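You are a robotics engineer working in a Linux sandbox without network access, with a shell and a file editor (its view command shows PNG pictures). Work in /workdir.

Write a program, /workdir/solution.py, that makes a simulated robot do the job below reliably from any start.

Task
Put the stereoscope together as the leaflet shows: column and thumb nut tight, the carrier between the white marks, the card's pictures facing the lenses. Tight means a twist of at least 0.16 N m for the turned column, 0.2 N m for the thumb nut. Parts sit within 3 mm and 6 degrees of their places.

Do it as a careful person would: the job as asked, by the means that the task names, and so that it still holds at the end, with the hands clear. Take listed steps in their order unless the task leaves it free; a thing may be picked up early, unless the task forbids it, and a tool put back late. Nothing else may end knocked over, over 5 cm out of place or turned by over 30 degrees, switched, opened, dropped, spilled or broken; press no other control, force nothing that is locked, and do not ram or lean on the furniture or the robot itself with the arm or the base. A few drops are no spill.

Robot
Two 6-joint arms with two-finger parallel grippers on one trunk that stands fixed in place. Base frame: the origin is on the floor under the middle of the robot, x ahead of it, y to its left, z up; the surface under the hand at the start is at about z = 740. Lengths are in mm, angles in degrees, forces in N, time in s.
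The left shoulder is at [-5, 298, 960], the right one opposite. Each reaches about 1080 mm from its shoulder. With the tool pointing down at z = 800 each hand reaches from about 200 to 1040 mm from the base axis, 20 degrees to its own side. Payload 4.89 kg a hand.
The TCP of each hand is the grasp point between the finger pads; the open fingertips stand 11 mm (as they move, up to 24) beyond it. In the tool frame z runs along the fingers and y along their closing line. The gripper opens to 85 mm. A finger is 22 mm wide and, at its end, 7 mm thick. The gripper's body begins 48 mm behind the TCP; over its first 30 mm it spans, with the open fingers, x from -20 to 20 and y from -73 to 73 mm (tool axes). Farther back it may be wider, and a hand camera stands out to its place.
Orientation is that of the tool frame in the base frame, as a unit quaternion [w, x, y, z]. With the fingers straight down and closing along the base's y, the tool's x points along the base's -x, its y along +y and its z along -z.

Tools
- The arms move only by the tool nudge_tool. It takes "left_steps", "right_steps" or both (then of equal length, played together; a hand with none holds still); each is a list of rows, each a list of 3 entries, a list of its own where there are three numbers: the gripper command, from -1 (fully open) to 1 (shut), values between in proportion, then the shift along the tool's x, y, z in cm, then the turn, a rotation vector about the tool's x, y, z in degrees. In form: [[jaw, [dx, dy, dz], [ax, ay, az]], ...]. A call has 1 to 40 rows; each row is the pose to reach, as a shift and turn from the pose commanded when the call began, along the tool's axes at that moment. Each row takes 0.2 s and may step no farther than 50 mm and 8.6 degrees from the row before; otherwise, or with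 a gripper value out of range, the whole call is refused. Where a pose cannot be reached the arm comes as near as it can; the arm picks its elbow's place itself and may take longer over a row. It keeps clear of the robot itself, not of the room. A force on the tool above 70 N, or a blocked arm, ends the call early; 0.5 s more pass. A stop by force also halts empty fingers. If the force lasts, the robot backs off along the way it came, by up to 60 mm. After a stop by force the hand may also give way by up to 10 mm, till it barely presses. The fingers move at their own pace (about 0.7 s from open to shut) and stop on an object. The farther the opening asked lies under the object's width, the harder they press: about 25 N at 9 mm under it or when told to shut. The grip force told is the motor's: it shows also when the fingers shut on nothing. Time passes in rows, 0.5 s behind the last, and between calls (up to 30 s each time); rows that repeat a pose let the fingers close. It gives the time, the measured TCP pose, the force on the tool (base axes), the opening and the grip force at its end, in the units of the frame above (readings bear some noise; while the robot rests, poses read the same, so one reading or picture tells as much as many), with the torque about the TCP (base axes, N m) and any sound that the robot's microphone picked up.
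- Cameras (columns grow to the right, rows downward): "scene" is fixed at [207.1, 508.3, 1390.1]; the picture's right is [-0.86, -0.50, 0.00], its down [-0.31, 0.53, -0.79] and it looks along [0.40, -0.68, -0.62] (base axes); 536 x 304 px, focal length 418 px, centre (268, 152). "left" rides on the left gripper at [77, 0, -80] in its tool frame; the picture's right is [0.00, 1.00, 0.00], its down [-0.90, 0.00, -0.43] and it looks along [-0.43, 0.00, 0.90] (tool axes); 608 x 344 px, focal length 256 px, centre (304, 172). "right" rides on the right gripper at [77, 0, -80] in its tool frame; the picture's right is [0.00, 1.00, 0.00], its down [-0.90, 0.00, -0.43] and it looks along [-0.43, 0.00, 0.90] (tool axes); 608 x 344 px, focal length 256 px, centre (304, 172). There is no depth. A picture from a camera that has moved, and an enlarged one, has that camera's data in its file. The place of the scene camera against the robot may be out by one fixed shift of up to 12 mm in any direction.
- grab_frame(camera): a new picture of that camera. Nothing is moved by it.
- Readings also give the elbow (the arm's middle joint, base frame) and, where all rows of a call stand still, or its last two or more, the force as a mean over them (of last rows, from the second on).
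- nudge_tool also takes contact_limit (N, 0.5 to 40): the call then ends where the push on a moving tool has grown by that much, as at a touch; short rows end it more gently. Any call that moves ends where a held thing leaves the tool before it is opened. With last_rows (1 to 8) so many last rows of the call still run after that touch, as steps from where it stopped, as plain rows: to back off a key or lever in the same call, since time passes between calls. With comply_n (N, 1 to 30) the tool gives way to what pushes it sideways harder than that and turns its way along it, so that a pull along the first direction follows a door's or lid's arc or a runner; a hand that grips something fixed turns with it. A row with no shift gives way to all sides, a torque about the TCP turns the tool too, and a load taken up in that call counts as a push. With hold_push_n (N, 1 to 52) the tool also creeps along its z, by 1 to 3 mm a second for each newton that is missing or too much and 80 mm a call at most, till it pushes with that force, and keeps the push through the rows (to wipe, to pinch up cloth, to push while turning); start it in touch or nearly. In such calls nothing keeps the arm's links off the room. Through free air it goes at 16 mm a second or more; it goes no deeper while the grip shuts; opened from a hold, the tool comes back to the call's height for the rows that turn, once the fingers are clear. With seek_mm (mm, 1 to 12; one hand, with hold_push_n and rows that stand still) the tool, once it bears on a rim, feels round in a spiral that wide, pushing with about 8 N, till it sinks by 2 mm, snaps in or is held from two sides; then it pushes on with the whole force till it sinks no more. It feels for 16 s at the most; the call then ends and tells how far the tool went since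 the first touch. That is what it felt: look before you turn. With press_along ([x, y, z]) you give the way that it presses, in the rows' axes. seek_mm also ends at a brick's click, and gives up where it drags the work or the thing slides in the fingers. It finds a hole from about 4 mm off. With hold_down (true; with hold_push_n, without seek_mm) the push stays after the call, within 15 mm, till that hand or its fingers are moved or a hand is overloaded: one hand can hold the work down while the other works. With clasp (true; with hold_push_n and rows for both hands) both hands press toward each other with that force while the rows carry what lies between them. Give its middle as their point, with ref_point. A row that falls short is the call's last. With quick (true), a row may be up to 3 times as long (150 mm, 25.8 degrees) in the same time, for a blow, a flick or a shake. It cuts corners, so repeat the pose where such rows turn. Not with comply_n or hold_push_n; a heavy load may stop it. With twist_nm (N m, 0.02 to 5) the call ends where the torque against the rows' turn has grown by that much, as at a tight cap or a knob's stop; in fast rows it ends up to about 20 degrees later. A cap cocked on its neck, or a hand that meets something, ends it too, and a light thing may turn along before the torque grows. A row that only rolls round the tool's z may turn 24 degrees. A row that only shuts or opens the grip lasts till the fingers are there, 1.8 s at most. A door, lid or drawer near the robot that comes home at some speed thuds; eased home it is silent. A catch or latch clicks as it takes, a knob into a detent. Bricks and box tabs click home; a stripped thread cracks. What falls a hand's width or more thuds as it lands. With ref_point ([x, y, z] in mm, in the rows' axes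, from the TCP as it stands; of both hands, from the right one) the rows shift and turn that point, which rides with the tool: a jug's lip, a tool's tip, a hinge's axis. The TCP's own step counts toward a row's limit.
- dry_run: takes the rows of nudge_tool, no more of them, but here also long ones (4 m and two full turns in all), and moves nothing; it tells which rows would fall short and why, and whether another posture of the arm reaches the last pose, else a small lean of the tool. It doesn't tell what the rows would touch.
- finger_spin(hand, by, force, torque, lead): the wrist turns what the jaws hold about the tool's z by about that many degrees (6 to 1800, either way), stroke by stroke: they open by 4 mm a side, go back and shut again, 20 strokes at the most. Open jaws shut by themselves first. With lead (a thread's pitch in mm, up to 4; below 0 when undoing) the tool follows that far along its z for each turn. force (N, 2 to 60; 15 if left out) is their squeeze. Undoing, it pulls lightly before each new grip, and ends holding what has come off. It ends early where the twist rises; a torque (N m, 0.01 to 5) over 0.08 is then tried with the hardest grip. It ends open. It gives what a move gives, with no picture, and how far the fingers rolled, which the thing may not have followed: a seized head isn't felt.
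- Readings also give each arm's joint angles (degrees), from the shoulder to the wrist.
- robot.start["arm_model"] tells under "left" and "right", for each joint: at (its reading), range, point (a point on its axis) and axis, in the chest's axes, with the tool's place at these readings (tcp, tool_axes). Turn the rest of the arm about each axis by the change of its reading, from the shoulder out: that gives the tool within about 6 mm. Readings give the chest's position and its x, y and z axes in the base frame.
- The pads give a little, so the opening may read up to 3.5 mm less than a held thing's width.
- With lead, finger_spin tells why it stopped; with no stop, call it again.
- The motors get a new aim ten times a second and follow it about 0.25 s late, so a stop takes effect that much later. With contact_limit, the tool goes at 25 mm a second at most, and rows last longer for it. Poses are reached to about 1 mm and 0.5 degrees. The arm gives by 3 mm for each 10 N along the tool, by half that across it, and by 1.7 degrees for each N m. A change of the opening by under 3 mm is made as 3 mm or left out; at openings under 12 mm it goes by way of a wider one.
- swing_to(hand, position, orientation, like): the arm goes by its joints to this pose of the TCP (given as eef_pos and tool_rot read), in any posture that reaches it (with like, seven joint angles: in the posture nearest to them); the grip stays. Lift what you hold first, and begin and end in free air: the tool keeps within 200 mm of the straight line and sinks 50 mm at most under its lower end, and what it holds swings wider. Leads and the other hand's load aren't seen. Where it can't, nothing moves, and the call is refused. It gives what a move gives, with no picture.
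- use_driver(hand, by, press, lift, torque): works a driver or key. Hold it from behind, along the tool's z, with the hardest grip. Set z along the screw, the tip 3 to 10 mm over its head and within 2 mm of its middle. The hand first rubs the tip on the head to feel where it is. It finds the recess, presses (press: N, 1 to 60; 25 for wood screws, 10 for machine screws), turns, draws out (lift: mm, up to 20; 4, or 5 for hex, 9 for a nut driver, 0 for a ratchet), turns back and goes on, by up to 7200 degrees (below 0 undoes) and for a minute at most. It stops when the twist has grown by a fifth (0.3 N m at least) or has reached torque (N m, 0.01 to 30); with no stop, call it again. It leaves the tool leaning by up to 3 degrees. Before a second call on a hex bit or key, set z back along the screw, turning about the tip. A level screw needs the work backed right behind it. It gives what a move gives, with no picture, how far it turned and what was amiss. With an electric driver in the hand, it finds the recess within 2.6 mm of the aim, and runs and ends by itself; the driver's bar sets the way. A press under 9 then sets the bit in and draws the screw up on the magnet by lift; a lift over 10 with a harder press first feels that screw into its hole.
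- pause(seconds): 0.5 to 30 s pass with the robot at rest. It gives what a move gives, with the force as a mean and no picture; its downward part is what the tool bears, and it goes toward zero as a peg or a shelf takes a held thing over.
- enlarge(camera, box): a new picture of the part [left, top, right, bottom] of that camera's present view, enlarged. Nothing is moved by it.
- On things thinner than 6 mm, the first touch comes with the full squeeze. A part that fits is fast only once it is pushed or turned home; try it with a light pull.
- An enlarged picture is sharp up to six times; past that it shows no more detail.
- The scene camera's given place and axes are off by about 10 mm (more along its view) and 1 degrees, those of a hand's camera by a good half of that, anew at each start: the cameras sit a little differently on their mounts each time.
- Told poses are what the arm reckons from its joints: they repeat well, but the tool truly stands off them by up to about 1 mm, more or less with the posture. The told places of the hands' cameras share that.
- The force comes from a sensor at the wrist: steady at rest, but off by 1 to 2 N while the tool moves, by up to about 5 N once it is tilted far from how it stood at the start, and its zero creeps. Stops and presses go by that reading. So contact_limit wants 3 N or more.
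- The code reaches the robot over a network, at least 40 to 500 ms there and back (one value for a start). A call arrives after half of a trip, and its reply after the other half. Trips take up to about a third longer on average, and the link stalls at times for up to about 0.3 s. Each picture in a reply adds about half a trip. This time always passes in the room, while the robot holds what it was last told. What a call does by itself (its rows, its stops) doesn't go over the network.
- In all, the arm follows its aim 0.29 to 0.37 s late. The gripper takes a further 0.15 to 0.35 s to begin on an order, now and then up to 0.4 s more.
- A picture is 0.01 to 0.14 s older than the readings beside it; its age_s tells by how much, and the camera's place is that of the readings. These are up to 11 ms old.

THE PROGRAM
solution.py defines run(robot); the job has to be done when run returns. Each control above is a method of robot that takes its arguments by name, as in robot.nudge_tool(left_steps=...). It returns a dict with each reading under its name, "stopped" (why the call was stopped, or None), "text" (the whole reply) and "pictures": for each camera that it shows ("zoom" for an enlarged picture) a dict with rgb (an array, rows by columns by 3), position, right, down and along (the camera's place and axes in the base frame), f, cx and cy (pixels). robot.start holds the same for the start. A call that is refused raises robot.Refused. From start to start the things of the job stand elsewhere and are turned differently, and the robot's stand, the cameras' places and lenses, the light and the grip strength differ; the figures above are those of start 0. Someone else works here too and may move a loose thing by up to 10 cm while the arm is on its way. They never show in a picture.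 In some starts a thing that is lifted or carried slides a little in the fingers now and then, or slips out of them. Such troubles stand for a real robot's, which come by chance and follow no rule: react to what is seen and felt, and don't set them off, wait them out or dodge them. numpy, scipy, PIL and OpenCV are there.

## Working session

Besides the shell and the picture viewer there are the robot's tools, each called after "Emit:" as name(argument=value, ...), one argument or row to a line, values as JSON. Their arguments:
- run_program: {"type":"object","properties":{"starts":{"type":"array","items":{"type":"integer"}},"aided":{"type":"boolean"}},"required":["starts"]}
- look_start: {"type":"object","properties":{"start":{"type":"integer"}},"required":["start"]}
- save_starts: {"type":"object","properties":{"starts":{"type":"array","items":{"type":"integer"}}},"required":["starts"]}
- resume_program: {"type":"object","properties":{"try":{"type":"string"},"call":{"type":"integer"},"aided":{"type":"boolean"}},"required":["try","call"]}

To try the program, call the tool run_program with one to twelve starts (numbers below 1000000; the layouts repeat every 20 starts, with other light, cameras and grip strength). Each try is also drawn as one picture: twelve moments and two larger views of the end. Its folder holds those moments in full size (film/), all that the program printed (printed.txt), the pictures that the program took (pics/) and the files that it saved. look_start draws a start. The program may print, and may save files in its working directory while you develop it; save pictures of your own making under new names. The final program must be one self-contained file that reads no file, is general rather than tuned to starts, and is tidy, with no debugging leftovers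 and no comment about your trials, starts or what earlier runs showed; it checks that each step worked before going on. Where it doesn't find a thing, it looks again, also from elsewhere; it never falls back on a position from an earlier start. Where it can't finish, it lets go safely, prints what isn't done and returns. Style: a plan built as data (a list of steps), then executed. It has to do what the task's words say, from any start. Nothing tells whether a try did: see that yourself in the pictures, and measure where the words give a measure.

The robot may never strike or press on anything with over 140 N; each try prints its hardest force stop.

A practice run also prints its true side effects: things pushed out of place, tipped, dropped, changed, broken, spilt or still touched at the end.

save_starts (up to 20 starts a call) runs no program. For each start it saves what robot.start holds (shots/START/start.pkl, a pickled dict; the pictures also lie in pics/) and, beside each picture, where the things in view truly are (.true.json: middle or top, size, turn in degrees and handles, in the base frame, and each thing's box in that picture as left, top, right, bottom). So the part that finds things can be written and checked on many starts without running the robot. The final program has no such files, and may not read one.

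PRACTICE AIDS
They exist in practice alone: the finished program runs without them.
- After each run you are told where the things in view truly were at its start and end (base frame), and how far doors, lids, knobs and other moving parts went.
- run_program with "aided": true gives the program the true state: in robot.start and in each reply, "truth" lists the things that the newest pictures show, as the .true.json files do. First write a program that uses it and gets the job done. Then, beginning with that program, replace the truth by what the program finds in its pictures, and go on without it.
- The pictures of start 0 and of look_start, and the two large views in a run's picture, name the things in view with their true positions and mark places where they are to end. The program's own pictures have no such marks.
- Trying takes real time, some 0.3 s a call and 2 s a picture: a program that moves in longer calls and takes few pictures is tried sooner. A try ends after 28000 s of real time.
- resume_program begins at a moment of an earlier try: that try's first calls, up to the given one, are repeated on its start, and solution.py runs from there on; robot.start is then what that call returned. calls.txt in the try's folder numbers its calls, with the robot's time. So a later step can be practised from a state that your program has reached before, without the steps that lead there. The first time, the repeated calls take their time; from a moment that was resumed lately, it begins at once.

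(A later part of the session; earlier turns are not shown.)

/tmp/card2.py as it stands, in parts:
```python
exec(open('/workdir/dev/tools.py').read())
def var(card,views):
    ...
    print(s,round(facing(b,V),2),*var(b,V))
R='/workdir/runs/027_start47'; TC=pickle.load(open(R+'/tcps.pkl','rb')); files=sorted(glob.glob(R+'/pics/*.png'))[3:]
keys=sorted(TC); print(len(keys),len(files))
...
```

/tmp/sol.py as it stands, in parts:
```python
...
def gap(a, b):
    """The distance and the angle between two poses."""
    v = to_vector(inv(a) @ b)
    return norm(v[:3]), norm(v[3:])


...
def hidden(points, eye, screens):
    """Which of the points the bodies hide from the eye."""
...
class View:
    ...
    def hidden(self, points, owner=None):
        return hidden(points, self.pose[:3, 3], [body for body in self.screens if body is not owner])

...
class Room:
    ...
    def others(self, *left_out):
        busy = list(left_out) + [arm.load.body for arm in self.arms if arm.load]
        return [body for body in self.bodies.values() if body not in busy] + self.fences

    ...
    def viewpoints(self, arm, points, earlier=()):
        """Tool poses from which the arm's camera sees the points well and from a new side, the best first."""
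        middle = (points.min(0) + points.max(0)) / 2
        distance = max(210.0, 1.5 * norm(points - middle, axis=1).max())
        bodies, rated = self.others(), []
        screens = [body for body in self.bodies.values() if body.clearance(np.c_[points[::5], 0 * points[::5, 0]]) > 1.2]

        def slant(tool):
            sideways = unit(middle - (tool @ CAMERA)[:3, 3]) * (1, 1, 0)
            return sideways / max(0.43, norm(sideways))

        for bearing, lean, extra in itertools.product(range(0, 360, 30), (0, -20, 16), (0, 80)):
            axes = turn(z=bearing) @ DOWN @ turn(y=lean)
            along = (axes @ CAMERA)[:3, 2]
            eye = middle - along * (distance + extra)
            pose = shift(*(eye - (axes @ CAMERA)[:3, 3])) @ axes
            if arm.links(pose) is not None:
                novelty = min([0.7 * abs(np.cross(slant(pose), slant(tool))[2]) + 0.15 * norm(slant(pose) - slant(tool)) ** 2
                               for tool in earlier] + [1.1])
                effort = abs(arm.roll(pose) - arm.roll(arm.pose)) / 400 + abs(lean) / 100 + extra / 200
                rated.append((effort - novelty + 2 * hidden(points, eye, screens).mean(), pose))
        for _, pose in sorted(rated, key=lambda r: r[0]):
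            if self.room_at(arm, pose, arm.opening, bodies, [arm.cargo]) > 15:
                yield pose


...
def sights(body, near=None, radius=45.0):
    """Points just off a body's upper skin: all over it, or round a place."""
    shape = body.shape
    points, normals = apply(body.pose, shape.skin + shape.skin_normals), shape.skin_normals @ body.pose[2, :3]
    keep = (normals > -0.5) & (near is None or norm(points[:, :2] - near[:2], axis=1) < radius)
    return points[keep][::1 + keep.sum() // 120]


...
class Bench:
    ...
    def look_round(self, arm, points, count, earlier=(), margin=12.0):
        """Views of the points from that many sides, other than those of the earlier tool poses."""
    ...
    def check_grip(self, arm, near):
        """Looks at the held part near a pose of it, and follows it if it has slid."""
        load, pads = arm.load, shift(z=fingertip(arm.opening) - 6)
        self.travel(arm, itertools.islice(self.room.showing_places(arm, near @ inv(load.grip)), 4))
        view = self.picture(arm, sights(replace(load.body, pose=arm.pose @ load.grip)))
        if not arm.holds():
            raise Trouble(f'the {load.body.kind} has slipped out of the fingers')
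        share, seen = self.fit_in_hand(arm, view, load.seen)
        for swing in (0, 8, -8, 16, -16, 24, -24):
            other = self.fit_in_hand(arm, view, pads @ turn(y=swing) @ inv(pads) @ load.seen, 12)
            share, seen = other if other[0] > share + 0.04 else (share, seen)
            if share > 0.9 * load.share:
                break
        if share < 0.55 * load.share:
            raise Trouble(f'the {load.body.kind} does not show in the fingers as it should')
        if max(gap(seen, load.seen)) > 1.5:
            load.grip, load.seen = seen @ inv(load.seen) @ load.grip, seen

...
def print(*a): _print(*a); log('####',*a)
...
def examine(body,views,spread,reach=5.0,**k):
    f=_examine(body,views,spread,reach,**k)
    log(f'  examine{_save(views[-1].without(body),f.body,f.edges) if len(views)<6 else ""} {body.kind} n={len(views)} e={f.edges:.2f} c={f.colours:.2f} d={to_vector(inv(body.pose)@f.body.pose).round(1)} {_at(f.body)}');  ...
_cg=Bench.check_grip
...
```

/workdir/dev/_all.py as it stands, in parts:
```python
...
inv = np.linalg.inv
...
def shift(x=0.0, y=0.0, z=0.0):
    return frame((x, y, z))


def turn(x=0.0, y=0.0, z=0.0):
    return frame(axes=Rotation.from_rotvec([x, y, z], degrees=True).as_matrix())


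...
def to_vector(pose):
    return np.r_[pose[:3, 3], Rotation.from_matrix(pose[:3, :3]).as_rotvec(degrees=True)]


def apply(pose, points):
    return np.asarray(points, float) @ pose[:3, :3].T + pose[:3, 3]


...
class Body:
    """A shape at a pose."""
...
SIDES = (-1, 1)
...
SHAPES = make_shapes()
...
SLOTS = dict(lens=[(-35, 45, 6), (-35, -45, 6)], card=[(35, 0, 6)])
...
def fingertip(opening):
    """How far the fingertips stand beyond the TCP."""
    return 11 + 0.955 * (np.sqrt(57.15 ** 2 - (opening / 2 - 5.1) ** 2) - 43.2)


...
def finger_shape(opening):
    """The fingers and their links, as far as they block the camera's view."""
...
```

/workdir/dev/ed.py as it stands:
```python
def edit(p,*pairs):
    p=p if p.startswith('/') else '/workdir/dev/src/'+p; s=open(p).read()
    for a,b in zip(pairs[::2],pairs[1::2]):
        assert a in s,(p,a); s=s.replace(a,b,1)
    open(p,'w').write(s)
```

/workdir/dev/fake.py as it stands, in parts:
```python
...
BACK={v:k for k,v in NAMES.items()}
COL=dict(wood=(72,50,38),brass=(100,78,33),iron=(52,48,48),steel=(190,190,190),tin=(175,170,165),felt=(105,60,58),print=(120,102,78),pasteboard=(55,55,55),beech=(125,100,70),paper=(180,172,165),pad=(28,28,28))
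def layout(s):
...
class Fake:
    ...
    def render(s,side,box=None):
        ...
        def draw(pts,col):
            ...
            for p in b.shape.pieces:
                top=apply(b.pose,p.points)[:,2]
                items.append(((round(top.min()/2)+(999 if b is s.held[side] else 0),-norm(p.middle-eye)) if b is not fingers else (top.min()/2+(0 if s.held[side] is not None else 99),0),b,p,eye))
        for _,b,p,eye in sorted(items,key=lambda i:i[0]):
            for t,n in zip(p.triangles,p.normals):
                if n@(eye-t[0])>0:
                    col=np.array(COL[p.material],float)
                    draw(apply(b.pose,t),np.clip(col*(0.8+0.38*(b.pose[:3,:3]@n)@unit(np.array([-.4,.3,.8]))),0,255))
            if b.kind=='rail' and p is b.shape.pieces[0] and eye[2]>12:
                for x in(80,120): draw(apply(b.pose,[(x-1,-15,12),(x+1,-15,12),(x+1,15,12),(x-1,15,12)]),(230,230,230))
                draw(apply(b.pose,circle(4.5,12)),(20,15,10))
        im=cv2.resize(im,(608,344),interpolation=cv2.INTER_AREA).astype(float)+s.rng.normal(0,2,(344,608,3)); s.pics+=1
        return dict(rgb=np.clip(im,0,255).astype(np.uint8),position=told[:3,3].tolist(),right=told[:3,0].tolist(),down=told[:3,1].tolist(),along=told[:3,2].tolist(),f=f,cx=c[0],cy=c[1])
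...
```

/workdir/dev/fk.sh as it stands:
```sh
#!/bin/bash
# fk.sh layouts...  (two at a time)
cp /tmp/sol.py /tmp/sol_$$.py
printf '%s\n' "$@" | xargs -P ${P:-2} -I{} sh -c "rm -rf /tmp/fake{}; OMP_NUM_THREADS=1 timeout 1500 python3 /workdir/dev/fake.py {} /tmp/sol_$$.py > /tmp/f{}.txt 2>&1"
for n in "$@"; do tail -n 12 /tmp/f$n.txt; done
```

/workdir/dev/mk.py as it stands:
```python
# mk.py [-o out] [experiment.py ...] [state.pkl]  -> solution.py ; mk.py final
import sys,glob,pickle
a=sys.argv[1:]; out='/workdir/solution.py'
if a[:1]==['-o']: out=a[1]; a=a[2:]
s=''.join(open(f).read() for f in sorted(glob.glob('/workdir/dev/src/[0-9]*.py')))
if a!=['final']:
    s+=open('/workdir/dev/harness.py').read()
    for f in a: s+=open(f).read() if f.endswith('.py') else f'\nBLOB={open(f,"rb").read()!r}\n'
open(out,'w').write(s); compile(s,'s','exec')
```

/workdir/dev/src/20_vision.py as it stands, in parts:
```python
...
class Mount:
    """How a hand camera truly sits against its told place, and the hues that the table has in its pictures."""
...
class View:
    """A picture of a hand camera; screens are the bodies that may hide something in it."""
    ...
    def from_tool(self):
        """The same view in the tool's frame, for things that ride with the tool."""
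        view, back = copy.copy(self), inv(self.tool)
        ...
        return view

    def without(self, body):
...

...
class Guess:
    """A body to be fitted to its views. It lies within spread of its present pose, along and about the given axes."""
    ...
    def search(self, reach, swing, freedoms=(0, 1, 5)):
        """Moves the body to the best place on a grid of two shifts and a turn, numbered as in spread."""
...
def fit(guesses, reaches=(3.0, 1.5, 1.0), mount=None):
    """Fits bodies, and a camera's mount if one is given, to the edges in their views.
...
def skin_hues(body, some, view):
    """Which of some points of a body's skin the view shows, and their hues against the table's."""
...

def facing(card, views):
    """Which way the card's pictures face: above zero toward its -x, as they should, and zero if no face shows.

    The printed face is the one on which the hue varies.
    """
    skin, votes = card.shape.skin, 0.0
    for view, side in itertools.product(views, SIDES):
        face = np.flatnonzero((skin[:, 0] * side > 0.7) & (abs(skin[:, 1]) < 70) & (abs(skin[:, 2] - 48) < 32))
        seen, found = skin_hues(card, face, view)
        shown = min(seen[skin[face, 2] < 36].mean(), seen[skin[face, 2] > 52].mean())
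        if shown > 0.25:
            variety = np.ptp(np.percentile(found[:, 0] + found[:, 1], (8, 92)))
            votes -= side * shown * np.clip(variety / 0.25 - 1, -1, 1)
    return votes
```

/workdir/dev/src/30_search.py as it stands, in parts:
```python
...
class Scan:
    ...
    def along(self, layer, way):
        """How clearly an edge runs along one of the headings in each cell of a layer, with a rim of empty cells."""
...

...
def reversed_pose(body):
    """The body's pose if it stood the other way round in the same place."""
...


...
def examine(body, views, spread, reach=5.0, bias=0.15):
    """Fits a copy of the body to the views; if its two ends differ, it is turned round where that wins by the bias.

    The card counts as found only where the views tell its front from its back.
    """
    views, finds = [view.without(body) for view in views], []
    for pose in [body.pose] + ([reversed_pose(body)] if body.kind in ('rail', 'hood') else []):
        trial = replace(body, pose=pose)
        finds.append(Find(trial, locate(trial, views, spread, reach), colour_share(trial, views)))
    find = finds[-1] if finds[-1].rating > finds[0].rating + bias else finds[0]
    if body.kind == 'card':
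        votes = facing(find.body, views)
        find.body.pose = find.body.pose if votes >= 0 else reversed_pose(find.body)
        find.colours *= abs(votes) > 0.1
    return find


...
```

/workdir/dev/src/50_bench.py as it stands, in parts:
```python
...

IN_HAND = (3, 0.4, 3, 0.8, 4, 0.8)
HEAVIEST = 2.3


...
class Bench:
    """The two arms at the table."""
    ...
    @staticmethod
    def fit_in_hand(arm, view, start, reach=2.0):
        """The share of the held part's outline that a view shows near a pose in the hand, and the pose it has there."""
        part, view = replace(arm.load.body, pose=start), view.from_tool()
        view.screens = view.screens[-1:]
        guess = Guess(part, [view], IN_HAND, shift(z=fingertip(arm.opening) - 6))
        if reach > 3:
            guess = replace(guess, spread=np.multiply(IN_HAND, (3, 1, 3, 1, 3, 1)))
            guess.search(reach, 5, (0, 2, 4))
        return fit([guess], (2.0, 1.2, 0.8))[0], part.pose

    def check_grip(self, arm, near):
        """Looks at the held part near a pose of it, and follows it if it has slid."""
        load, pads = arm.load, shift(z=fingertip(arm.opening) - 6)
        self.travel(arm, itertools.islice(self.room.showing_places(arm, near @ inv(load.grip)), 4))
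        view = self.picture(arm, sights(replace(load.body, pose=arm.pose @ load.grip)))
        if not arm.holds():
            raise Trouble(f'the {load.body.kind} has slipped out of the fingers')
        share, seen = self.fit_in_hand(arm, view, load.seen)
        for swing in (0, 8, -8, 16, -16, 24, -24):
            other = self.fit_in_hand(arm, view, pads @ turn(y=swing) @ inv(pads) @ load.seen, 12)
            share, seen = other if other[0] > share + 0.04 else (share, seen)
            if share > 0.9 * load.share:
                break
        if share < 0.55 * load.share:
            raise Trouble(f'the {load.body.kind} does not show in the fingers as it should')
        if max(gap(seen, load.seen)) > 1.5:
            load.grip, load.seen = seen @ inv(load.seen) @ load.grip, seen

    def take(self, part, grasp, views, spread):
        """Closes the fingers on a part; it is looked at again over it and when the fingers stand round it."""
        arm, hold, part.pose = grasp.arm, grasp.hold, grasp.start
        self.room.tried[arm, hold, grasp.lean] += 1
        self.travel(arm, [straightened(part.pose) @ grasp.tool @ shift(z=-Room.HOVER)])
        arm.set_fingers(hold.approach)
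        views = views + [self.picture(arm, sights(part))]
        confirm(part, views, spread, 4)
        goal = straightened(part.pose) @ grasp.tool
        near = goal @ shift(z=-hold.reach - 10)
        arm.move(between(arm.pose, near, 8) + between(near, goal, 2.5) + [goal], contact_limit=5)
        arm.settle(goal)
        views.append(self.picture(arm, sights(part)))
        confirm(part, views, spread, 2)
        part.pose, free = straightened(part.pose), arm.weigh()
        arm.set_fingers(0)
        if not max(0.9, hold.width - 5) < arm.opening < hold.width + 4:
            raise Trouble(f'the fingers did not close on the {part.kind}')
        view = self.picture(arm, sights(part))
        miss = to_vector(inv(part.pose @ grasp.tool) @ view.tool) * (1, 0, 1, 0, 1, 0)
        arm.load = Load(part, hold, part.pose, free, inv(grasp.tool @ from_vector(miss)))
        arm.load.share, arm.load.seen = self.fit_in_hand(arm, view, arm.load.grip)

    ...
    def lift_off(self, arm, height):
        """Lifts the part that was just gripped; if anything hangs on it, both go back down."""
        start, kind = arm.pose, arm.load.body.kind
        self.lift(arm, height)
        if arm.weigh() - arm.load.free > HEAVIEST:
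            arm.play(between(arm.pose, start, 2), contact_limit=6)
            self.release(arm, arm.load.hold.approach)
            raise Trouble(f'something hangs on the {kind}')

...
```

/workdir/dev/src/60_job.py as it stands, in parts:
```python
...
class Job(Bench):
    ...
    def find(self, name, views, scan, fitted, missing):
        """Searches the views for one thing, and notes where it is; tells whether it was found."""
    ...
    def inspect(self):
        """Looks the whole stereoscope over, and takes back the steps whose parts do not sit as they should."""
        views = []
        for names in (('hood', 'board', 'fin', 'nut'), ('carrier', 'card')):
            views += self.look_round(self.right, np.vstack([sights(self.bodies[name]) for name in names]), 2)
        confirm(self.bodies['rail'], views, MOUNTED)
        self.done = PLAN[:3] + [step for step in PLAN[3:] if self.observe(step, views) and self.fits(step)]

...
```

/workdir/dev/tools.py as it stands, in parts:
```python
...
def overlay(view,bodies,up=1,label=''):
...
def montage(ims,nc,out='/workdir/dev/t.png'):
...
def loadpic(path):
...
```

```bash
cd /workdir; cat > /tmp/e.py <<'E'
exec(open('/workdir/dev/ed.py').read())
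s=open('/workdir/dev/src/20_vision.py').read()
s=s[:s.index('def facing')]+'''def facing(card, views):
    """Which way the card's pictures face: above zero toward its -x, as they should, and zero if no face shows.

    The back is plain; the pictures have a light sky over a dark sea.
    """
    (x, y, z), votes = card.shape.skin.T, 0.0
    for view, side in itertools.product(views, SIDES):
        (low, sea), (high, sky) = (skin_hues(card, (x * side > 0.7) & (abs(y) < 75) & (abs(z - height) < 6), view)
                                   for height in (24, 47))
        shown = min(low.mean(), high.mean())
        if shown > 0.25:
            votes -= side * shown * np.clip((np.median(sky[:, 2]) - np.median(sea[:, 2])) / 0.38 - 1, -1, 1)
    return votes
'''
open('/workdir/dev/src/20_vision.py','w').write(s)
edit('50_bench.py',
"""IN_HAND = (3, 0.4, 3, 0.8, 4, 0.8)
HEAVIEST = 2.3
""",
"""GRIPPED = (1, 0.4, 1.2, 0.8, 0.6, 0.8)
SLID = (2, 0.4, 4, 0.8, 2.5, 0.8)
""",
"""    def fit_in_hand(arm, view, start, reach=2.0):
        \"\"\"The share of the held part's outline that a view shows near a pose in the hand, and the pose it has there.\"\"\"
        part, view = replace(arm.load.body, pose=start), view.from_tool()
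        view.screens = view.screens[-1:]
        guess = Guess(part, [view], IN_HAND, shift(z=fingertip(arm.opening) - 6))
        if reach > 3:
            guess = replace(guess, spread=np.multiply(IN_HAND, (3, 1, 3, 1, 3, 1)))
            guess.search(reach, 5, (0, 2, 4))
        return fit([guess], (2.0, 1.2, 0.8))[0], part.pose
""",
"""    def fit_in_hand(arm, view, start, spread, reach=0.0):
        \"\"\"The share of the held part's outline that a view shows near a pose in the hand, and the pose it has there.\"\"\"
        part = replace(arm.load.body, pose=start)
        guess = Guess(part, [view.from_tool()], spread, shift(z=fingertip(arm.opening) - 6))
        if reach:
            guess.search(reach, 5, (0, 2, 4))
        return fit([guess], (2.0, 1.2, 0.8))[0], part.pose
""",
"""        share, seen = self.fit_in_hand(arm, view, load.seen)
        for swing in (0, 8, -8, 16, -16, 24, -24):
            other = self.fit_in_hand(arm, view, pads @ turn(y=swing) @ inv(pads) @ load.seen, 12)
""",
"""        del view.screens[:-1]
        share, seen = self.fit_in_hand(arm, view, load.seen, SLID)
        for swing in (0, 8, -8, 16, -16, 24, -24):
            start = pads @ turn(y=swing) @ inv(pads) @ load.seen
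            other = self.fit_in_hand(arm, view, start, np.multiply(SLID, (3, 1, 3, 1, 3, 1)), 12)
""",
"self.fit_in_hand(arm, view, arm.load.grip)","self.fit_in_hand(arm, view.without(part), arm.load.grip, GRIPPED)",
"> HEAVIEST:","> (2.3 if kind in SLOTS else 4.0):")
edit('/workdir/dev/fake.py',"print=(120,102,78),pasteboard=(55,55,55)","pasteboard=(120,102,78)",
"""            if b.kind=='rail' and p is""","""            if b.kind=='card' and eye[0]<-1: draw(apply(b.pose,[(-.8,-80,13),(-.8,80,13),(-.8,80,33),(-.8,-80,33)]),(35,40,45))
            if b.kind=='rail' and p is""")
E
python3 /tmp/e.py; python3 /tmp/card2.py | cut -c1-40 | tr '\n' ';'
cat > /tmp/hand1.py <<'E'
exec(open('/workdir/dev/tools.py').read())
R='/workdir/runs/027_start47'; TC=pickle.load(open(R+'/tcps.pkl','rb')); files=sorted(glob.glob(R+'/pics/*.png'))[3:]
F=dict(zip(sorted(TC),files))
def V(k,screens=()):
    side,tool,op,mp,tab=TC[k]; m=Mount(); m.pose,m.table=mp,tab
    return View(loadpic(F[k][:-4]),tool[:3,3],m,list(screens)+[Body(finger_shape(round(op)),tool)]),op
holder=Body(SHAPES['holder'],shift(690.4,-443.9,740.3)@turn(z=-3.5))
class A: pass
ims=[]
for kind,pose,k0,ks in (('lens',shift(658.1,-396.7,746.2)@turn(z=-3.8),248,(252,277,303)),('lens',shift(652.8,-487.2,745.8)@turn(z=-4),337,(341,)),('carrier',shift(719.1,-17.8,740.6)@turn(z=58.8),390,(394,)),('card',shift(724.3,-446.7,745.9)@turn(z=176.6),417,(421,)),('fin',shift(531.4,155.6,739.9)@turn(z=-4),363,(367,)),('nut',shift(569.3,-406,741.1)@turn(z=-14.4),131,(136,)),('board',shift(355.8,-72.4,741.1)@turn(z=-176.8),221,(225,))):
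    v,op=V(k0,[holder]); a=A(); a.opening=op; a.load=A(); a.load.body=Body(SHAPES[kind],pose,kind); grip=inv(v.tool)@pose; grip[1,3]=0
    sh,seen=Bench.fit_in_hand(a,v,grip,GRIPPED); print(kind,round(sh,2),to_vector(inv(grip)@seen))
    ims.append(overlay(v.from_tool(),[replace(a.load.body,pose=seen)]))
    for k in ks:
        v,op=V(k); s2,p=Bench.fit_in_hand(a,v,seen,SLID); s3,q=Bench.fit_in_hand(a,v,seen,np.multiply(SLID,(3,1,3,1,3,1)),12); s1,r=Bench.fit_in_hand(a,v,seen,GRIPPED)
        print('   ',round(s1,2),to_vector(inv(seen)@r),round(s2,2),to_vector(inv(seen)@p),round(s3,2),to_vector(inv(seen)@q))
    ims.append(overlay(v.from_tool(),[replace(a.load.body,pose=p)]))
montage(ims[:6],2)
E
python3 /tmp/hand1.py
```

```text
20 2.46 F0.27+0.86(0.5) F0.16+0.78(1.0) ;21 2.18 F0.13+0.72(1.0) F0.19+0.69(1.0) ;22 1.95 F0.12+0.79(1.0) F0.12+0.74(1.0);23 2.32 F0.40+0.99(0.3) F0.20+0.86(1.0) ;24 2.83 F0.09+0.70(1.0) F0.21+0.84(1.0) ;25 2.54 F0.28+0.88(0.7) F0.02+0.72(0.4) ;26 2.77 F0.11+0.78(1.0) F0.16+0.73(1.0) ;27 2.31 F0.34+0.81(0.5) F0.16+0.78(0.8) ;28 2.87 F0.19+0.89(1.0) F0.11+0.76(0.4) ;29 1.95 F0.06+0.75(1.0) F0.17+0.75(1.0);30 1.89 F0.06+0.75(1.0) F0.14+0.73(1.0);31 2.0 F0.06+0.81(1.0) F0.13+0.78(1.0);32 1.59 F0.09+0.64(0.8) F0.15+0.81(1.0);33 2.43 F0.14+0.87(1.0) F0.23+0.82(1.0) ;34 2.31 F0.47+0.93(0.3) F0.23+0.85(1.0) ;35 2.0 F0.18+0.86(1.0) F0.16+0.77(1.0);36 2.21 F0.28+0.83(0.4) F0.14+0.68(1.0) ;38 2.58 F0.08+0.67(1.0) F0.16+0.72(1.0) ;39 1.51 F0.04+0.63(1.0) F0.11+0.77(0.9);121 121;401 0.0;403 0.0;405 0.0;407 0.67 B-0.03+0.12(1.0);408 0.71 B-0.02+0.11(1.0);412 0.0;414 0.0;417 0.0;421 0.0;423 0.0;428 0.0;430 0.0;432 0.0;434 0.77 F0.46+0.67(1.0);436 0.0;438 0.0;440 0.88 B0.00+0.05(1.0);lens 0.83 [ 0.06 -0.01  0.08 -0.08 -0.03 -0.04]
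    0.85 [ 0.01 -0.4  -0.23 -0.13  0.02 -0.03] 0.86 [ 0.01 -0.61 -0.12 -0.63  0.01 -0.02] 0.86 [ 0.03 -0.82 -1.15  0.54  0.02 -0.05]
    0.84 [-0.03 -0.41 -0.22 -0.12  0.05 -0.02] 0.86 [-0.02 -0.94 -0.25 -0.81  0.03 -0.01] 0.71 [ 0.18  5.8   2.68  3.59 -0.18 -0.03]
    0.83 [-0.05 -0.28 -0.14 -0.05  0.06 -0.01] 0.86 [-0.03 -1.13 -0.55 -0.55  0.05 -0.02] 0.69 [ 0.17  6.03  2.94  3.57 -0.17 -0.03]
lens 0.88 [-0.   -0.11 -0.22  0.    0.09 -0.1 ]
    0.9 [ 0.09 -0.01  0.08  0.07 -0.02 -0.07] 0.9 [ 0.09  0.01  0.03  0.27 -0.02 -0.07] 0.9 [ 0.09 -0.02 -0.03  0.33 -0.02 -0.07]
carrier 0.76 [ 0.09 -0.55 -0.29 -0.09  0.09  0.05]
    0.84 [ 0.07 -0.34 -0.64 -0.29 -0.18 -0.12] 0.88 [-0.02 -1.13 -1.6  -1.45 -0.05  0.  ] 0.88 [-0.02 -1.19 -1.64 -1.54 -0.05  0.  ]
card 0.78 [ 0.11  0.    0.05  0.    0.05 -0.27]
    0.88 [ 0.95  0.01  0.06  0.   -0.5  -0.03] 0.88 [ 0.94 -0.05  0.56  0.01 -0.51 -0.03] 0.88 [ 0.9  -0.66  3.2  -0.26 -0.54 -0.04]
fin 0.87 [ 0.13  0.34 -0.17  0.25 -0.05  0.03]
    0.9 [ 0.1  -0.24 -0.12 -0.22 -0.01 -0.02] 0.9 [ 0.14 -0.23 -0.26 -0.22  0.14 -0.01] 0.89 [ 0.86 -0.09 -2.1  -0.12  0.31  0.11]
nut 0.86 [-0.16 -0.01 -0.63 -0.04 -0.07  0.01]
    0.84 [ 0.06  0.01 -0.04 -0.02 -0.14  0.01] 0.9 [ 1.42  0.04 -1.28 -0.02 -1.74 -0.01] 0.91 [ 2.11  0.06 -1.91 -0.01 -2.75 -0.  ]
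board 0.77 [ 0.79 -0.56 -1.05 -0.4  -0.81  0.1 ]
    0.8 [ 0.11  0.25  0.02  0.02 -0.1   0.  ] 0.8 [ 0.12  0.27  0.07 -0.03 -0.11  0.01] 0.8 [ 0.12  0.27  0.08 -0.04 -0.11  0.01]
```

View /workdir/dev/t.png

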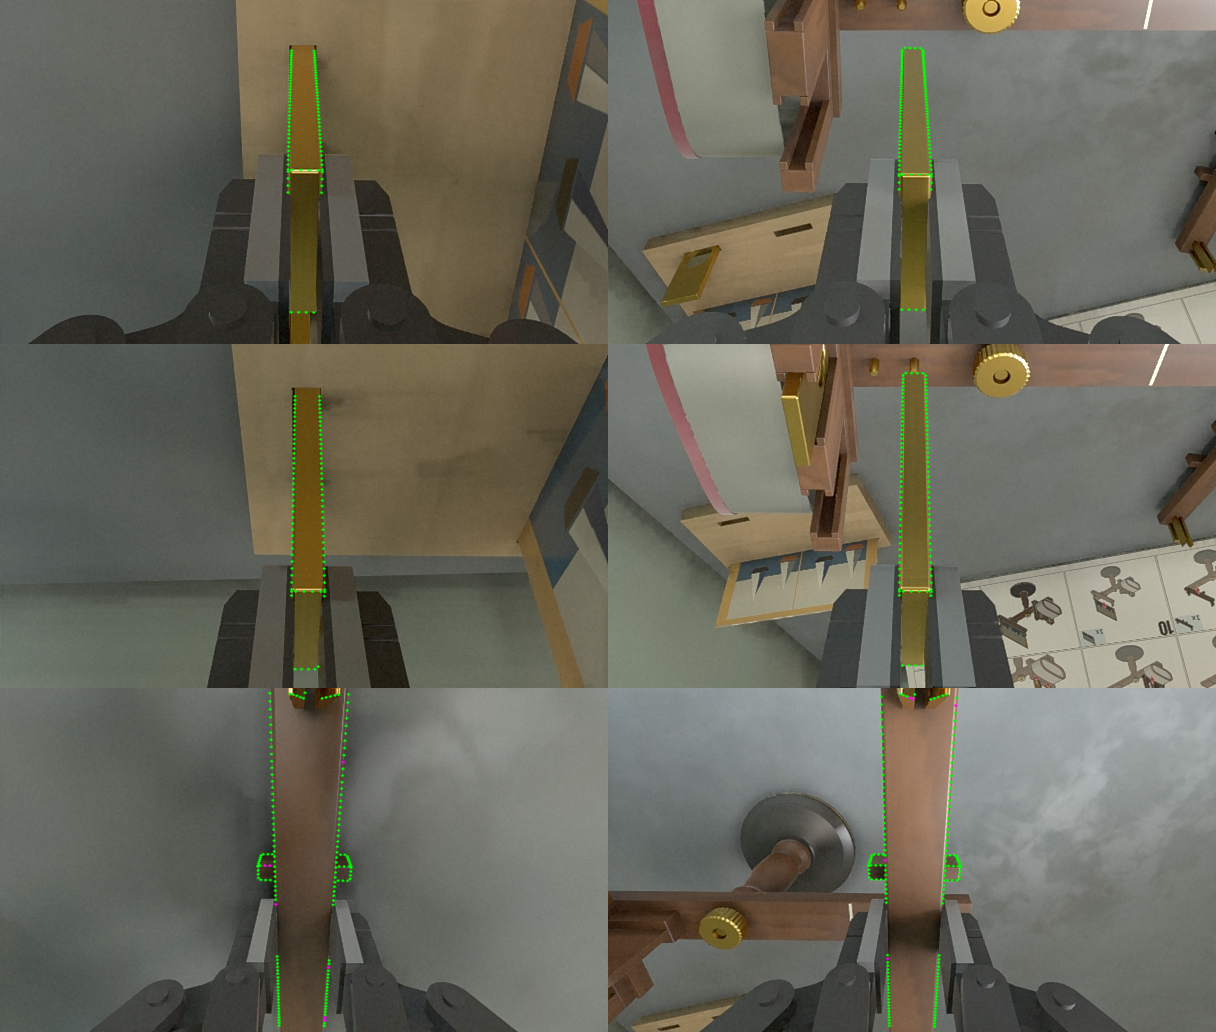

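```bash
cd /workdir; cat > /tmp/e.py <<'E'
exec(open('/workdir/dev/ed.py').read())
edit('50_bench.py',
"view.without(part), arm.load.grip, GRIPPED)","view.without(part), arm.load.grip, SLID)",
"GRIPPED = (1, 0.4, 1.2, 0.8, 0.6, 0.8)","GRIPPED = (0.3, 0.4, 0.3, 0.8, 0.15, 0.8)",
"""        if max(gap(seen, load.seen)) > 1.5:
""","""        if max(gap(seen, load.seen)) > 1.5 and share > self.fit_in_hand(arm, view, load.seen, GRIPPED)[0] + 0.03:
""")
E
python3 /tmp/e.py; sed -i 's/v,grip,GRIPPED/v,grip,SLID/' /tmp/hand1.py; python3 /tmp/hand1.py; python3 dev/mk.py -o /tmp/sol.py; dev/fk.sh 1 4
```

```text
lens 0.83 [ 0.08 -0.41  0.07 -0.45 -0.04 -0.04]
    0.85 [-0.01 -0.01 -0.03 -0.01  0.03 -0.01] 0.86 [-0.01 -0.22 -0.1  -0.27  0.02 -0.01] 0.86 [ 0.01 -0.42 -1.14  0.91  0.03 -0.05]
    0.85 [-0.05 -0.01 -0.02 -0.01  0.06 -0.  ] 0.86 [-0.03 -0.55 -0.23 -0.46  0.05 -0.01] 0.71 [ 0.17  6.18  2.74  3.96 -0.17 -0.02]
    0.84 [-0.07 -0.01 -0.02 -0.    0.07 -0.  ] 0.86 [-0.05 -0.71 -0.28 -0.54  0.06 -0.01] 0.69 [ 0.16  6.41  3.    3.95 -0.16 -0.03]
lens 0.88 [ 0.02 -0.71 -0.48 -0.09  0.07 -0.11]
    0.89 [ 0.08  0.02  0.01  0.   -0.02 -0.07] 0.9 [ 0.07  0.55  0.23  0.4  -0.01 -0.06] 0.9 [ 0.07  0.56  0.23  0.43 -0.01 -0.06]
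carrier 0.77 [ 0.11 -0.77 -0.51 -0.35  0.06  0.02]
    0.84 [ 0.07 -0.03 -0.1  -0.02 -0.19 -0.09] 0.88 [-0.04 -0.92 -1.39 -1.21 -0.04  0.03] 0.88 [-0.03 -0.97 -1.42 -1.28 -0.04  0.03]
card 0.77 [ 0.11 -0.01  0.49  0.04  0.04 -0.27]
    0.88 [ 0.94  0.    0.01  0.   -0.5  -0.03] 0.88 [ 0.93 -0.05  0.56  0.01 -0.51 -0.03] 0.87 [ 0.89 -0.72  3.2  -0.3  -0.54 -0.04]
fin 0.87 [ 0.18  0.34 -0.22  0.26 -0.08  0.04]
    0.9 [ 0.02 -0.25 -0.01 -0.23 -0.   -0.02] 0.9 [ 0.1  -0.23 -0.21 -0.23  0.16 -0.01] 0.89 [ 0.82 -0.09 -2.04 -0.13  0.33  0.1 ]
nut 0.89 [ 1.12  0.03 -1.89 -0.04 -1.28  0.  ]
    0.89 [ 0.02  0.01  0.02 -0.01 -0.01 -0.  ] 0.9 [ 0.58  0.03 -0.45 -0.01 -1.12  0.  ] 0.91 [ 0.88  0.03 -0.73 -0.   -1.63  0.  ]
board 0.77 [ 0.79 -0.77 -1.17 -0.57 -0.82  0.09]
    0.8 [ 0.11  0.18 -0.01  0.04 -0.1   0.01] 0.8 [ 0.11  0.47  0.19  0.15 -0.11  0.01] 0.8 [ 0.11  0.48  0.2   0.12 -0.1   0.01]
card: the card does not show on the carrier
card: the card is not on the carrier
card: not found: card
card: not found: card
card: not found: card
Not done: card
FAKE END 1 placed 10 sim 897 calls 467 pics 171 cpu 178 []
card: the card is not where it was
The stereoscope is put together.
FAKE END 4 placed 10 sim 698 calls 358 pics 125 cpu 100 []
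```

```bash
cd /workdir; grep -n -A40 "===== card" /tmp/fake1/log.txt | grep -v "call[0-9]" | cut -c1-200 | head -40; echo; grep -n -A30 "===== card" /tmp/fake4/log.txt | grep -v "call[0-9]" | cut -c1-200 | head -30
```

```text
349:===== card t 598.7 call 297
352-  confirm#75 carrier n=2 0.70 last=0.68 d=[ 0.1 -0.3  0.3 -0.  -0.2  0. ] at=[522.  -85.2 860.3] yaw=120.0 tilt=0.2 ERR=[ 0.1 -0.3  0.3] T-60/0
354-  examine#76 card n=1 e=0.72 c=0.79 d=[-0.4  0.6 -0.   0.5 -0.5  0.5] at=[ 796.8 -456.6  746.9] yaw=-10.9 tilt=0.3 ERR=[-0.4  0.4  1.4] T-11/0
357-  confirm#77 card n=2 0.71 last=0.67 d=[ 0.4 -0.1 -0.5 -0.   0.1  0. ] at=[ 797.1 -456.8  746.5] yaw=-10.9 tilt=0.2 ERR=[-0.   0.2  1. ] T-11/0
360-  confirm#78 card n=3 0.71 last=0.70 d=[-0.2 -0.1 -0.3 -0.1  0.3 -0.1] at=[ 796.9 -456.9  746.1] yaw=-11.0 tilt=0.2 ERR=[0.  0.2 0.6] T-11/0
362-  weigh: 0 
364-  take: right (0, 30, 78) reach 10 lean 12 cost 1.33 opening 1.9 share 0.64 TRUE-in-tool=[-22.4   0.5  53. ] est=[-22.5   0.   53.3] T-11/0 est-11/0 
367-  weigh: 0 
369-  grip#79 card share=0.84/0.64 change=[ 0.  0.  0.  0. -0.  0.] seen-grip=[ 0.1  0.1  0.4 -0.1  0.   0.1] TRUE-in-tool=[-23.   -0.   53.8] est=[-22.5   0.   53.3] T-240/0 est120/0
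371-  confirm#80 carrier n=3 0.71 last=0.71 d=[-0.  0.  0.  0.  0. -0.] at=[522.  -85.2 860.3] yaw=120.0 tilt=0.2 ERR=[ 0.1 -0.3  0.3] T-60/0
374-  lower: 0.0 [-0.1  0.2  0.   0.   0.  -0.1] 
377-  examine#81 card n=1 e=0.79 c=0.00 d=[ 0.   0.2  0.2 -0.  -0.   0. ] at=[521.9 -85.4 884.2] yaw=120.0 tilt=0.0 ERR=[-0.1 -0.4  0.7] T-240/0
378-  examine#82 card n=1 e=0.80 c=0.00 d=[0.1 1.5 2.1 0.3 0.  0.1] at=[520.6 -86.2 886.1] yaw=120.0 tilt=0.4 ERR=[-1.2 -1.   2.6] T-240/0
381-  examine#83 card n=2 e=0.87 c=0.00 d=[ -0.1   0.    0.1  -0.1   0.  180. ] at=[522.1 -85.4 884.1] yaw=-60.0 tilt=0.1 ERR=[ 0.1 -0.4  0.6] T-240/0
382-  examine#84 card n=2 e=0.87 c=0.00 d=[   0.2   -0.1    0.2    0.2   -0.  -179.9] at=[522.  -85.3 884.2] yaw=-60.0 tilt=0.1 ERR=[ 0.1 -0.4  0.7] T-240/0
383-#### card: the card does not show on the carrier
--
399:===== card t 687.4 call 345
402-  confirm#85 carrier n=2 0.68 last=0.75 d=[-0.3  0.3 -0.4 -0.   0.1  0. ] at=[522.  -85.4 859.6] yaw=120.0 tilt=0.1 ERR=[-0.  -0.3 -0.4] T-60/0
403-  examine#86 card n=2 e=0.82 c=0.82 d=[-0.   0.  -0.1 -0.  -0.   0. ] at=[522.  -85.4 883.9] yaw=120.0 tilt=0.0 ERR=[ 0.  -0.4  0.4] T-240/0
404-  examine#87 card n=2 e=0.82 c=0.82 d=[ 0.1 -0.1 -0.1 -0.  -0.1  0.1] at=[522.  -85.4 883.9] yaw=120.0 tilt=0.1 ERR=[ 0.1 -0.5  0.4] T-240/0
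405-  fits: card True [-0.   0.  -0.1 -0.  -0.   0. ] 
406-===== inspect t 695.0 call 349
411-  confirm#88 rail n=4 0.81 last=0.79 d=[-0.2  0.3  0.7 -0.1  0.1 -0.1] at=[ 571.9 -172.1  860.7] yaw=119.9 tilt=0.2 ERR=[-0.1 -0.4  0.7] T-240/0
412-  examine#89 hood n=4 e=0.71 c=0.88 d=[ 0.  -0.2  0.2 -0.   0.   0.2] at=[ 630.9 -274.2  872.2] yaw=120.1 tilt=0.0 ERR=[-0.1 -0.2 -0.1] T-240/0
413-  examine#90 hood n=4 e=0.71 c=0.88 d=[-0.2 -0.1 -0.5 -0.3 -0.   0. ] at=[ 630.9 -274.2  872.2] yaw=120.1 tilt=0.1 ERR=[-0.1 -0.2 -0. ] T-240/0
414-  fits: hood True [ 0.  -0.2  0.2 -0.   0.   0.2] 
415-  examine#91 board n=4 e=0.61 c=0.84 d=[ 0.3 -0.3  0.1  0.1 -0.2  0.1] at=[ 614.3 -245.3  872.1] yaw=120.0 tilt=0.2 ERR=[0.4 0.6 0.1] T-60/0
416-  examine#92 board n=4 e=0.61 c=0.84 d=[ 0.  -0.1 -0.5 -0.2 -0.1  0. ] at=[ 614.3 -245.3  872.2] yaw=120.0 tilt=0.2 ERR=[0.4 0.6 0.2] T-60/0
417-  fits: board True [ 0.3 -0.3  0.1  0.1 -0.2  0.1] 
418-  examine#93 lens n=4 e=0.63 c=0.90 d=[ 0.1  0.2  0.2  0.  -0.2  0.2] at=[ 587.3 -260.8  892.2] yaw=120.2 tilt=0.2 ERR=[-0.6  0.1  0.2] T-60/0
419-  examine#94 lens n=4 e=0.64 c=0.90 d=[ 0.2  0.6 -0.  -0.  -0.4  0.2] at=[ 587.1 -260.8  892.3] yaw=120.1 tilt=0.4 ERR=[-0.7  0.1  0.3] T-60/0
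420-  fits: lens 1 True [ 0.1  0.2  0.2  0.  -0.2  0.2] 
421-  examine#95 lens n=4 e=0.58 c=0.91 d=[ 0.  -0.1  0.2 -0.  -0.3  0.4] at=[ 641.3 -229.8  892.2] yaw=120.4 tilt=0.3 ERR=[ 0.3 -0.   0.2] T-60/0
422-  examine#96 lens n=4 e=0.58 c=0.90 d=[ 0.2 -0.7 -0.1 -0.9 -0.6  0.7] at=[ 641.9 -229.4  892.1] yaw=120.6 tilt=0.8 ERR=[0.7 0.1 0.1] T-60/0
423-  fits: lens 2 True [ 0.  -0.1  0.2 -0.  -0.3  0.4] 
424-  examine#97 fin n=4 e=0.48 c=0.92 d=[-0.1 -0.   0.2 -0.2  0.  -0. ] at=[ 598.2 -217.9  872.2] yaw=-60.1 tilt=0.2 ERR=[0.3 0.1 0.2] T-60/0
425-  examine#98 fin n=4 e=0.48 c=0.92 d=[ 0.1 -0.5  0.1 -0.2  0.2  0.2] at=[ 598.1 -217.9  872.3] yaw=-60.1 tilt=0.3 ERR=[0.3 0.1 0.3] T-60/0
426-  fits: fin True [-0.1 -0.   0.2 -0.2  0.  -0. ] 
427-  examine#99 carrier n=4 e=0.76 c=0.76 d=[-0.1 -0.  -0.1  0.   0.   0.1] at=[522.1 -85.5 859.9] yaw=120.0 tilt=0.1 ERR=[ 0.1 -0.4 -0.1] T-60/0

347:===== card t 585.3 call 295
350-  confirm#75 carrier n=2 0.78 last=0.78 d=[-0.1 -0.1  0.1 -0.   0.1  0. ] at=[ 702.1 -194.2  860.1] yaw=160.0 tilt=0.1 ERR=[ 0.  -0.2  0.1] T-20/0
352-  examine#76 card n=1 e=0.70 c=0.00 d=[-0.5  0.7  0.   0.4 -0.5  0.6] at=[ 762.9 -470.1  746.2] yaw=-4.0 tilt=0.1 ERR=[-0.  -0.   0.7] T-4/0
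353-  examine#77 card n=2 e=0.54 c=0.00 d=[-1.  -1.7 -0.2 -1.1  0.3  0.1] at=[ 762.3 -472.5  746. ] yaw=-4.4 tilt=1.7 ERR=[-0.  -1.3  0.5] T-4/0
354-#### card: the card is not where it was
364-  examine foot n=8 e=0.86 c=0.80 d=[ 0.2  0.1 -0.2 -0.   0.  -0.2] at=[ 608.2 -160.   740. ] yaw=-18.1 tilt=0.0 ERR=[ 0.2  0.  -0. ] T-183/0
365-  follow_rail: at=[ 608.1 -160.   860. ] yaw=-20.0 tilt=0.4 ERR=[ 0.4 -0.5  0.1] T-20/0 cpu=5.5
366-  examine holder n=8 e=0.69 c=0.83 d=[ 0.4  0.1 -0.2 -0.1 -0.1  0. ] at=[ 728.  -466.8  740.1] yaw=-4.1 tilt=0.3 ERR=[0.  0.2 0.1] T-94/0
367-  examine leaflet n=8 e=0.87 c=0.96 d=[-0.1  0.1  0.2 -0.   0.   0. ] at=[ 900.6 -168.2  740.7] yaw=0.9 tilt=0.1 ERR=[-0.8  0.5  1.1] T-89/0
368-  examine card n=8 e=0.75 c=0.83 d=[-0.   0.2 -0.2 -0.1  0.2 -0.1] at=[ 763.4 -470.6  746. ] yaw=-4.6 tilt=0.9 ERR=[ 0.9 -0.2  0.5] T-4/0
369-  survey: wall -626.0 mount [-1.92  0.41 -4.82  0.06  0.09  0.46] cpu=11.2
370:===== card t 624.3 call 319
373-  confirm#78 carrier n=2 0.70 last=0.73 d=[ 0.3  0.1  0.3 -0.1 -0.1 -0.1] at=[ 701.9 -194.1  860.3] yaw=160.0 tilt=0.1 ERR=[-0.1 -0.2  0.3] T-20/0
375-  examine#79 card n=1 e=0.89 c=0.86 d=[-0.5  0.5  0.1  0.5 -0.5  0.7] at=[ 762.9 -470.   746.1] yaw=-3.9 tilt=0.2 ERR=[-0.   0.   0.6] T-4/0
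378-  confirm#80 card n=2 0.81 last=0.68 d=[-1.2 -0.5 -0.7 -0.5  0.2  0.6] at=[ 761.6 -470.5  745.4] yaw=-3.4 tilt=0.6 ERR=[-1.1 -0.1 -0.1] T-4/0
380-  confirm#81 card n=3 0.72 last=0.62 d=[-0.7 -0.4 -0.5 -0.3  0.1  0.4] at=[ 760.9 -470.8  745. ] yaw=-3.0 tilt=1.0 ERR=[-1.7 -0.2 -0.6] T-4/0
382-  weigh: 0 
384-  take: right (0, 30, 78) reach 10 lean 0 cost 0.77 opening 1.9 share 0.56 TRUE-in-tool=[-29.9   0.4  47.9] est=[-30.7   0.   48.4] T-3/0 est-3/0 
387-  weigh: 0 
389-  grip#82 card share=0.83/0.56 change=[ 0.  0.  0.  0. -0. -0.] seen-grip=[-0.1 -0.1  0.3 -0.1  0.2  0. ] TRUE-in-tool=[-29.4   0.1  47.1] est=[-30.7   0.   48.4] T-200/0 est160/0
391-  confirm#83 carrier n=3 0.71 last=0.69 d=[-0.  0. -0.  0. -0. -0.] at=[ 701.9 -194.1  860.3] yaw=160.0 tilt=0.1 ERR=[-0.  -0.2  0.3] T-20/0
394-  lower: -1.0 [-0.1 -1.  -1.  -0.   0.  -0. ] 
397-  examine#84 card n=1 e=0.83 c=0.00 d=[ 0.1  0.1  0.  -0.  -0.   0. ] at=[ 701.8 -194.2  884. ] yaw=160.0 tilt=0.0 ERR=[-0.2 -0.2  0.5] T-200/0
398-  examine#85 card n=1 e=0.85 c=0.00 d=[ 0.5 -0.9  0.9 -1.1 -0.2 -0. ] at=[ 702.2 -192.2  883.8] yaw=160.0 tilt=1.2 ERR=[0.  0.9 0.3] T-200/0
```

```bash
cd /workdir; cat > /tmp/e.py <<'E'
exec(open('/workdir/dev/ed.py').read())
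edit('30_search.py',
"""    if body.kind == 'card':
        votes = facing(find.body, views)
        find.body.pose = find.body.pose if votes >= 0 else reversed_pose(find.body)
        find.colours *= abs(votes) > 0.1
""","""    if body.kind == 'card' and facing(find.body, views) < -2 * bias:
        find.body.pose = reversed_pose(find.body)
""",
"""wins by the bias.

    The card counts as found only where the views tell its front from its back.
    \"\"\"""","""wins by the bias.\"\"\"""")
edit('40_room.py',
"""        \"\"\"Tool poses from which the arm's camera sees the points well and from a new side, the best first.\"\"\"
""","""        \"\"\"Tool poses from which the arm's camera sees the points well and from a new side, the best first.

        A thin upright thing is best seen on its face.
        \"\"\"
""",
"""        bodies, rated = self.others(), []
""","""        bodies, rated = self.others(), []
        face = np.linalg.eigh(np.cov(points[:, :2].T))[1][:, 0]
        face *= np.ptp(points[:, :2] @ face) < 10
""",
"""                rated.append((effort - novelty + 2 * hidden(points, eye, screens).mean(), pose))""",
"""                rated.append((effort - novelty - 1.5 * abs(along[:2] @ face) + 2 * hidden(points, eye, screens).mean(), pose))""")
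edit('60_job.py',
"""        for names in (('hood', 'board', 'fin', 'nut'), ('carrier', 'card')):
            views += self.look_round(self.right, np.vstack([sights(self.bodies[name]) for name in names]), 2)
""","""        for names, count in ((('hood', 'board', 'fin', 'nut'), 2), (('carrier', 'card'), 2), (('card',), 1)):
            views += self.look_round(self.right, np.vstack([sights(self.bodies[name]) for name in names]), count)
""")
edit('/workdir/dev/harness.py',"e={f.edges:.2f} c={f.colours:.2f} d=","e={f.edges:.2f} c={f.colours:.2f}{f\" facing={facing(f.body,[v.without(body) for v in views]):.2f}\" if body.kind==\"card\" else \"\"} d=")
E
python3 /tmp/e.py; python3 dev/mk.py -o /tmp/sol.py; dev/fk.sh 1 4 8 9; grep -h "examine.* card" /tmp/fake{1,4,8,9}/log.txt | cut -c1-120
```

```text
The stereoscope is put together.
FAKE END 1 placed 10 sim 674 calls 336 pics 112 cpu 109 []
The stereoscope is put together.
FAKE END 4 placed 10 sim 659 calls 336 pics 112 cpu 89 []
The stereoscope is put together.
FAKE END 8 placed 10 sim 695 calls 354 pics 117 cpu 113 []
The stereoscope is put together.
FAKE END 9 placed 10 sim 710 calls 357 pics 117 cpu 115 []
  examine card n=8 e=0.79 c=0.83 facing=2.51 d=[ 0.2 -0.7  0.6 -0.4  0.2 -0.3] at=[ 797.1 -457.3  747. ] yaw=-11.4 tilt=
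  examine#76 card n=1 e=0.77 c=0.82 facing=1.00 d=[-0.4  0.4 -0.4  0.6 -0.3  0.5] at=[ 796.7 -456.8  746.6] yaw=-10.9 ti
  examine#81 card n=1 e=0.83 c=0.95 facing=0.00 d=[-0.2  0.1  0.1 -0.1  0.2 -0. ] at=[522.1 -85.6 884.1] yaw=119.9 tilt=
  examine#82 card n=1 e=0.83 c=0.96 facing=0.00 d=[-0.2  0.6  0.2  0.1  0.2  0. ] at=[521.4 -86.  885. ] yaw=119.9 tilt=
  examine#96 card n=5 e=0.84 c=0.98 facing=2.00 d=[ 0.1  0.   0.1 -0.  -0.2  0. ] at=[522.  -85.2 884.1] yaw=119.9 tilt=
  examine#97 card n=5 e=0.84 c=0.98 facing=1.99 d=[ 0.5 -0.1  0.   0.  -0.4  0.1] at=[522.  -85.1 884.1] yaw=119.9 tilt=
  examine card n=8 e=0.76 c=0.82 facing=3.00 d=[ 0.8 -1.3  0.  -0.3  0.5 -0.5] at=[ 763.5 -470.8  746.3] yaw=-4.5 tilt=0
  examine#76 card n=1 e=0.78 c=0.82 facing=1.00 d=[-0.6  0.8 -0.   0.4 -0.5  0.5] at=[ 762.8 -470.   746.1] yaw=-4.0 til
  examine#81 card n=1 e=0.85 c=0.95 facing=0.00 d=[ 0.4  0.1  0.1 -0.  -0.1 -0. ] at=[ 701.6 -194.1  884.1] yaw=160.0 ti
  examine#82 card n=1 e=0.86 c=0.95 facing=0.00 d=[ 0.4  0.1  0.9 -0.  -0.1 -0. ] at=[ 701.6 -194.3  885.6] yaw=160.0 ti
  examine#96 card n=5 e=0.84 c=0.86 facing=0.93 d=[ 0.2 -0.   0.  -0.  -0.1  0. ] at=[ 701.9 -194.1  884. ] yaw=160.0 ti
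  examine#97 card n=5 e=0.84 c=0.86 facing=0.93 d=[-0.2 -0.1 -0.1  0.  -0.   0.1] at=[ 701.9 -194.1  884. ] yaw=160.0 ti
  examine card n=8 e=0.77 c=0.86 facing=2.98 d=[ 0.5  0.   1.  -0.2 -0.  -0.2] at=[ 792.6 -439.2  748. ] yaw=-20.3 tilt=
  examine#80 card n=1 e=0.77 c=0.82 facing=1.00 d=[-0.5  0.2 -0.9  0.5 -0.   0.6] at=[ 792.  -439.1  746.4] yaw=-19.9 ti
  examine#85 card n=1 e=0.84 c=0.96 facing=0.00 d=[-0.4  0.2  0.1  0.   0.4 -0. ] at=[ 693.3 -161.2  884.1] yaw=159.8 ti
  examine#86 card n=1 e=0.84 c=0.96 facing=0.00 d=[-0.5  0.5 -0.3 -0.   0.4 -0. ] at=[ 693.3 -161.3  884.5] yaw=159.8 ti
  examine#100 card n=5 e=0.84 c=0.86 facing=0.93 d=[ 0.2 -0.  -0.  -0.  -0.1  0. ] at=[ 692.9 -160.8  884. ] yaw=159.9 t
  examine#101 card n=5 e=0.84 c=0.86 facing=0.93 d=[ 0.6 -0.2 -0.1 -0.  -0.5  0.1] at=[ 692.9 -160.8  884. ] yaw=159.9 t
  examine card n=8 e=0.74 c=0.84 facing=2.00 d=[ 0.5 -0.4 -0.3 -0.3  0.6 -0.4] at=[ 791.3 -352.1  745.6] yaw=2.6 tilt=0.
  examine#80 card n=1 e=0.66 c=0.88 facing=0.85 d=[ 0.1  0.5  0.1  0.4 -0.9  0.5] at=[ 791.  -352.   745.9] yaw=3.0 tilt
  examine#85 card n=1 e=0.82 c=0.95 facing=0.00 d=[-0.   0.2  0.1  0.  -0.   0. ] at=[ 479.1 -132.2  884.1] yaw=-179.9 t
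  examine#86 card n=1 e=0.83 c=0.95 facing=0.00 d=[0.  0.4 2.5 0.4 0.  0.1] at=[ 479.1 -132.4  886.8] yaw=-179.9 tilt=0.
  examine#100 card n=5 e=0.85 c=0.76 facing=0.09 d=[ 0.1 -0.   0.   0.  -0.   0.1] at=[ 479. -132.  884.] yaw=-179.8 til
  examine#101 card n=5 e=0.85 c=0.76 facing=0.09 d=[ 0.  -0.2 -0.1  0.  -0.   0. ] at=[ 479. -132.  884.] yaw=-179.8 til
```

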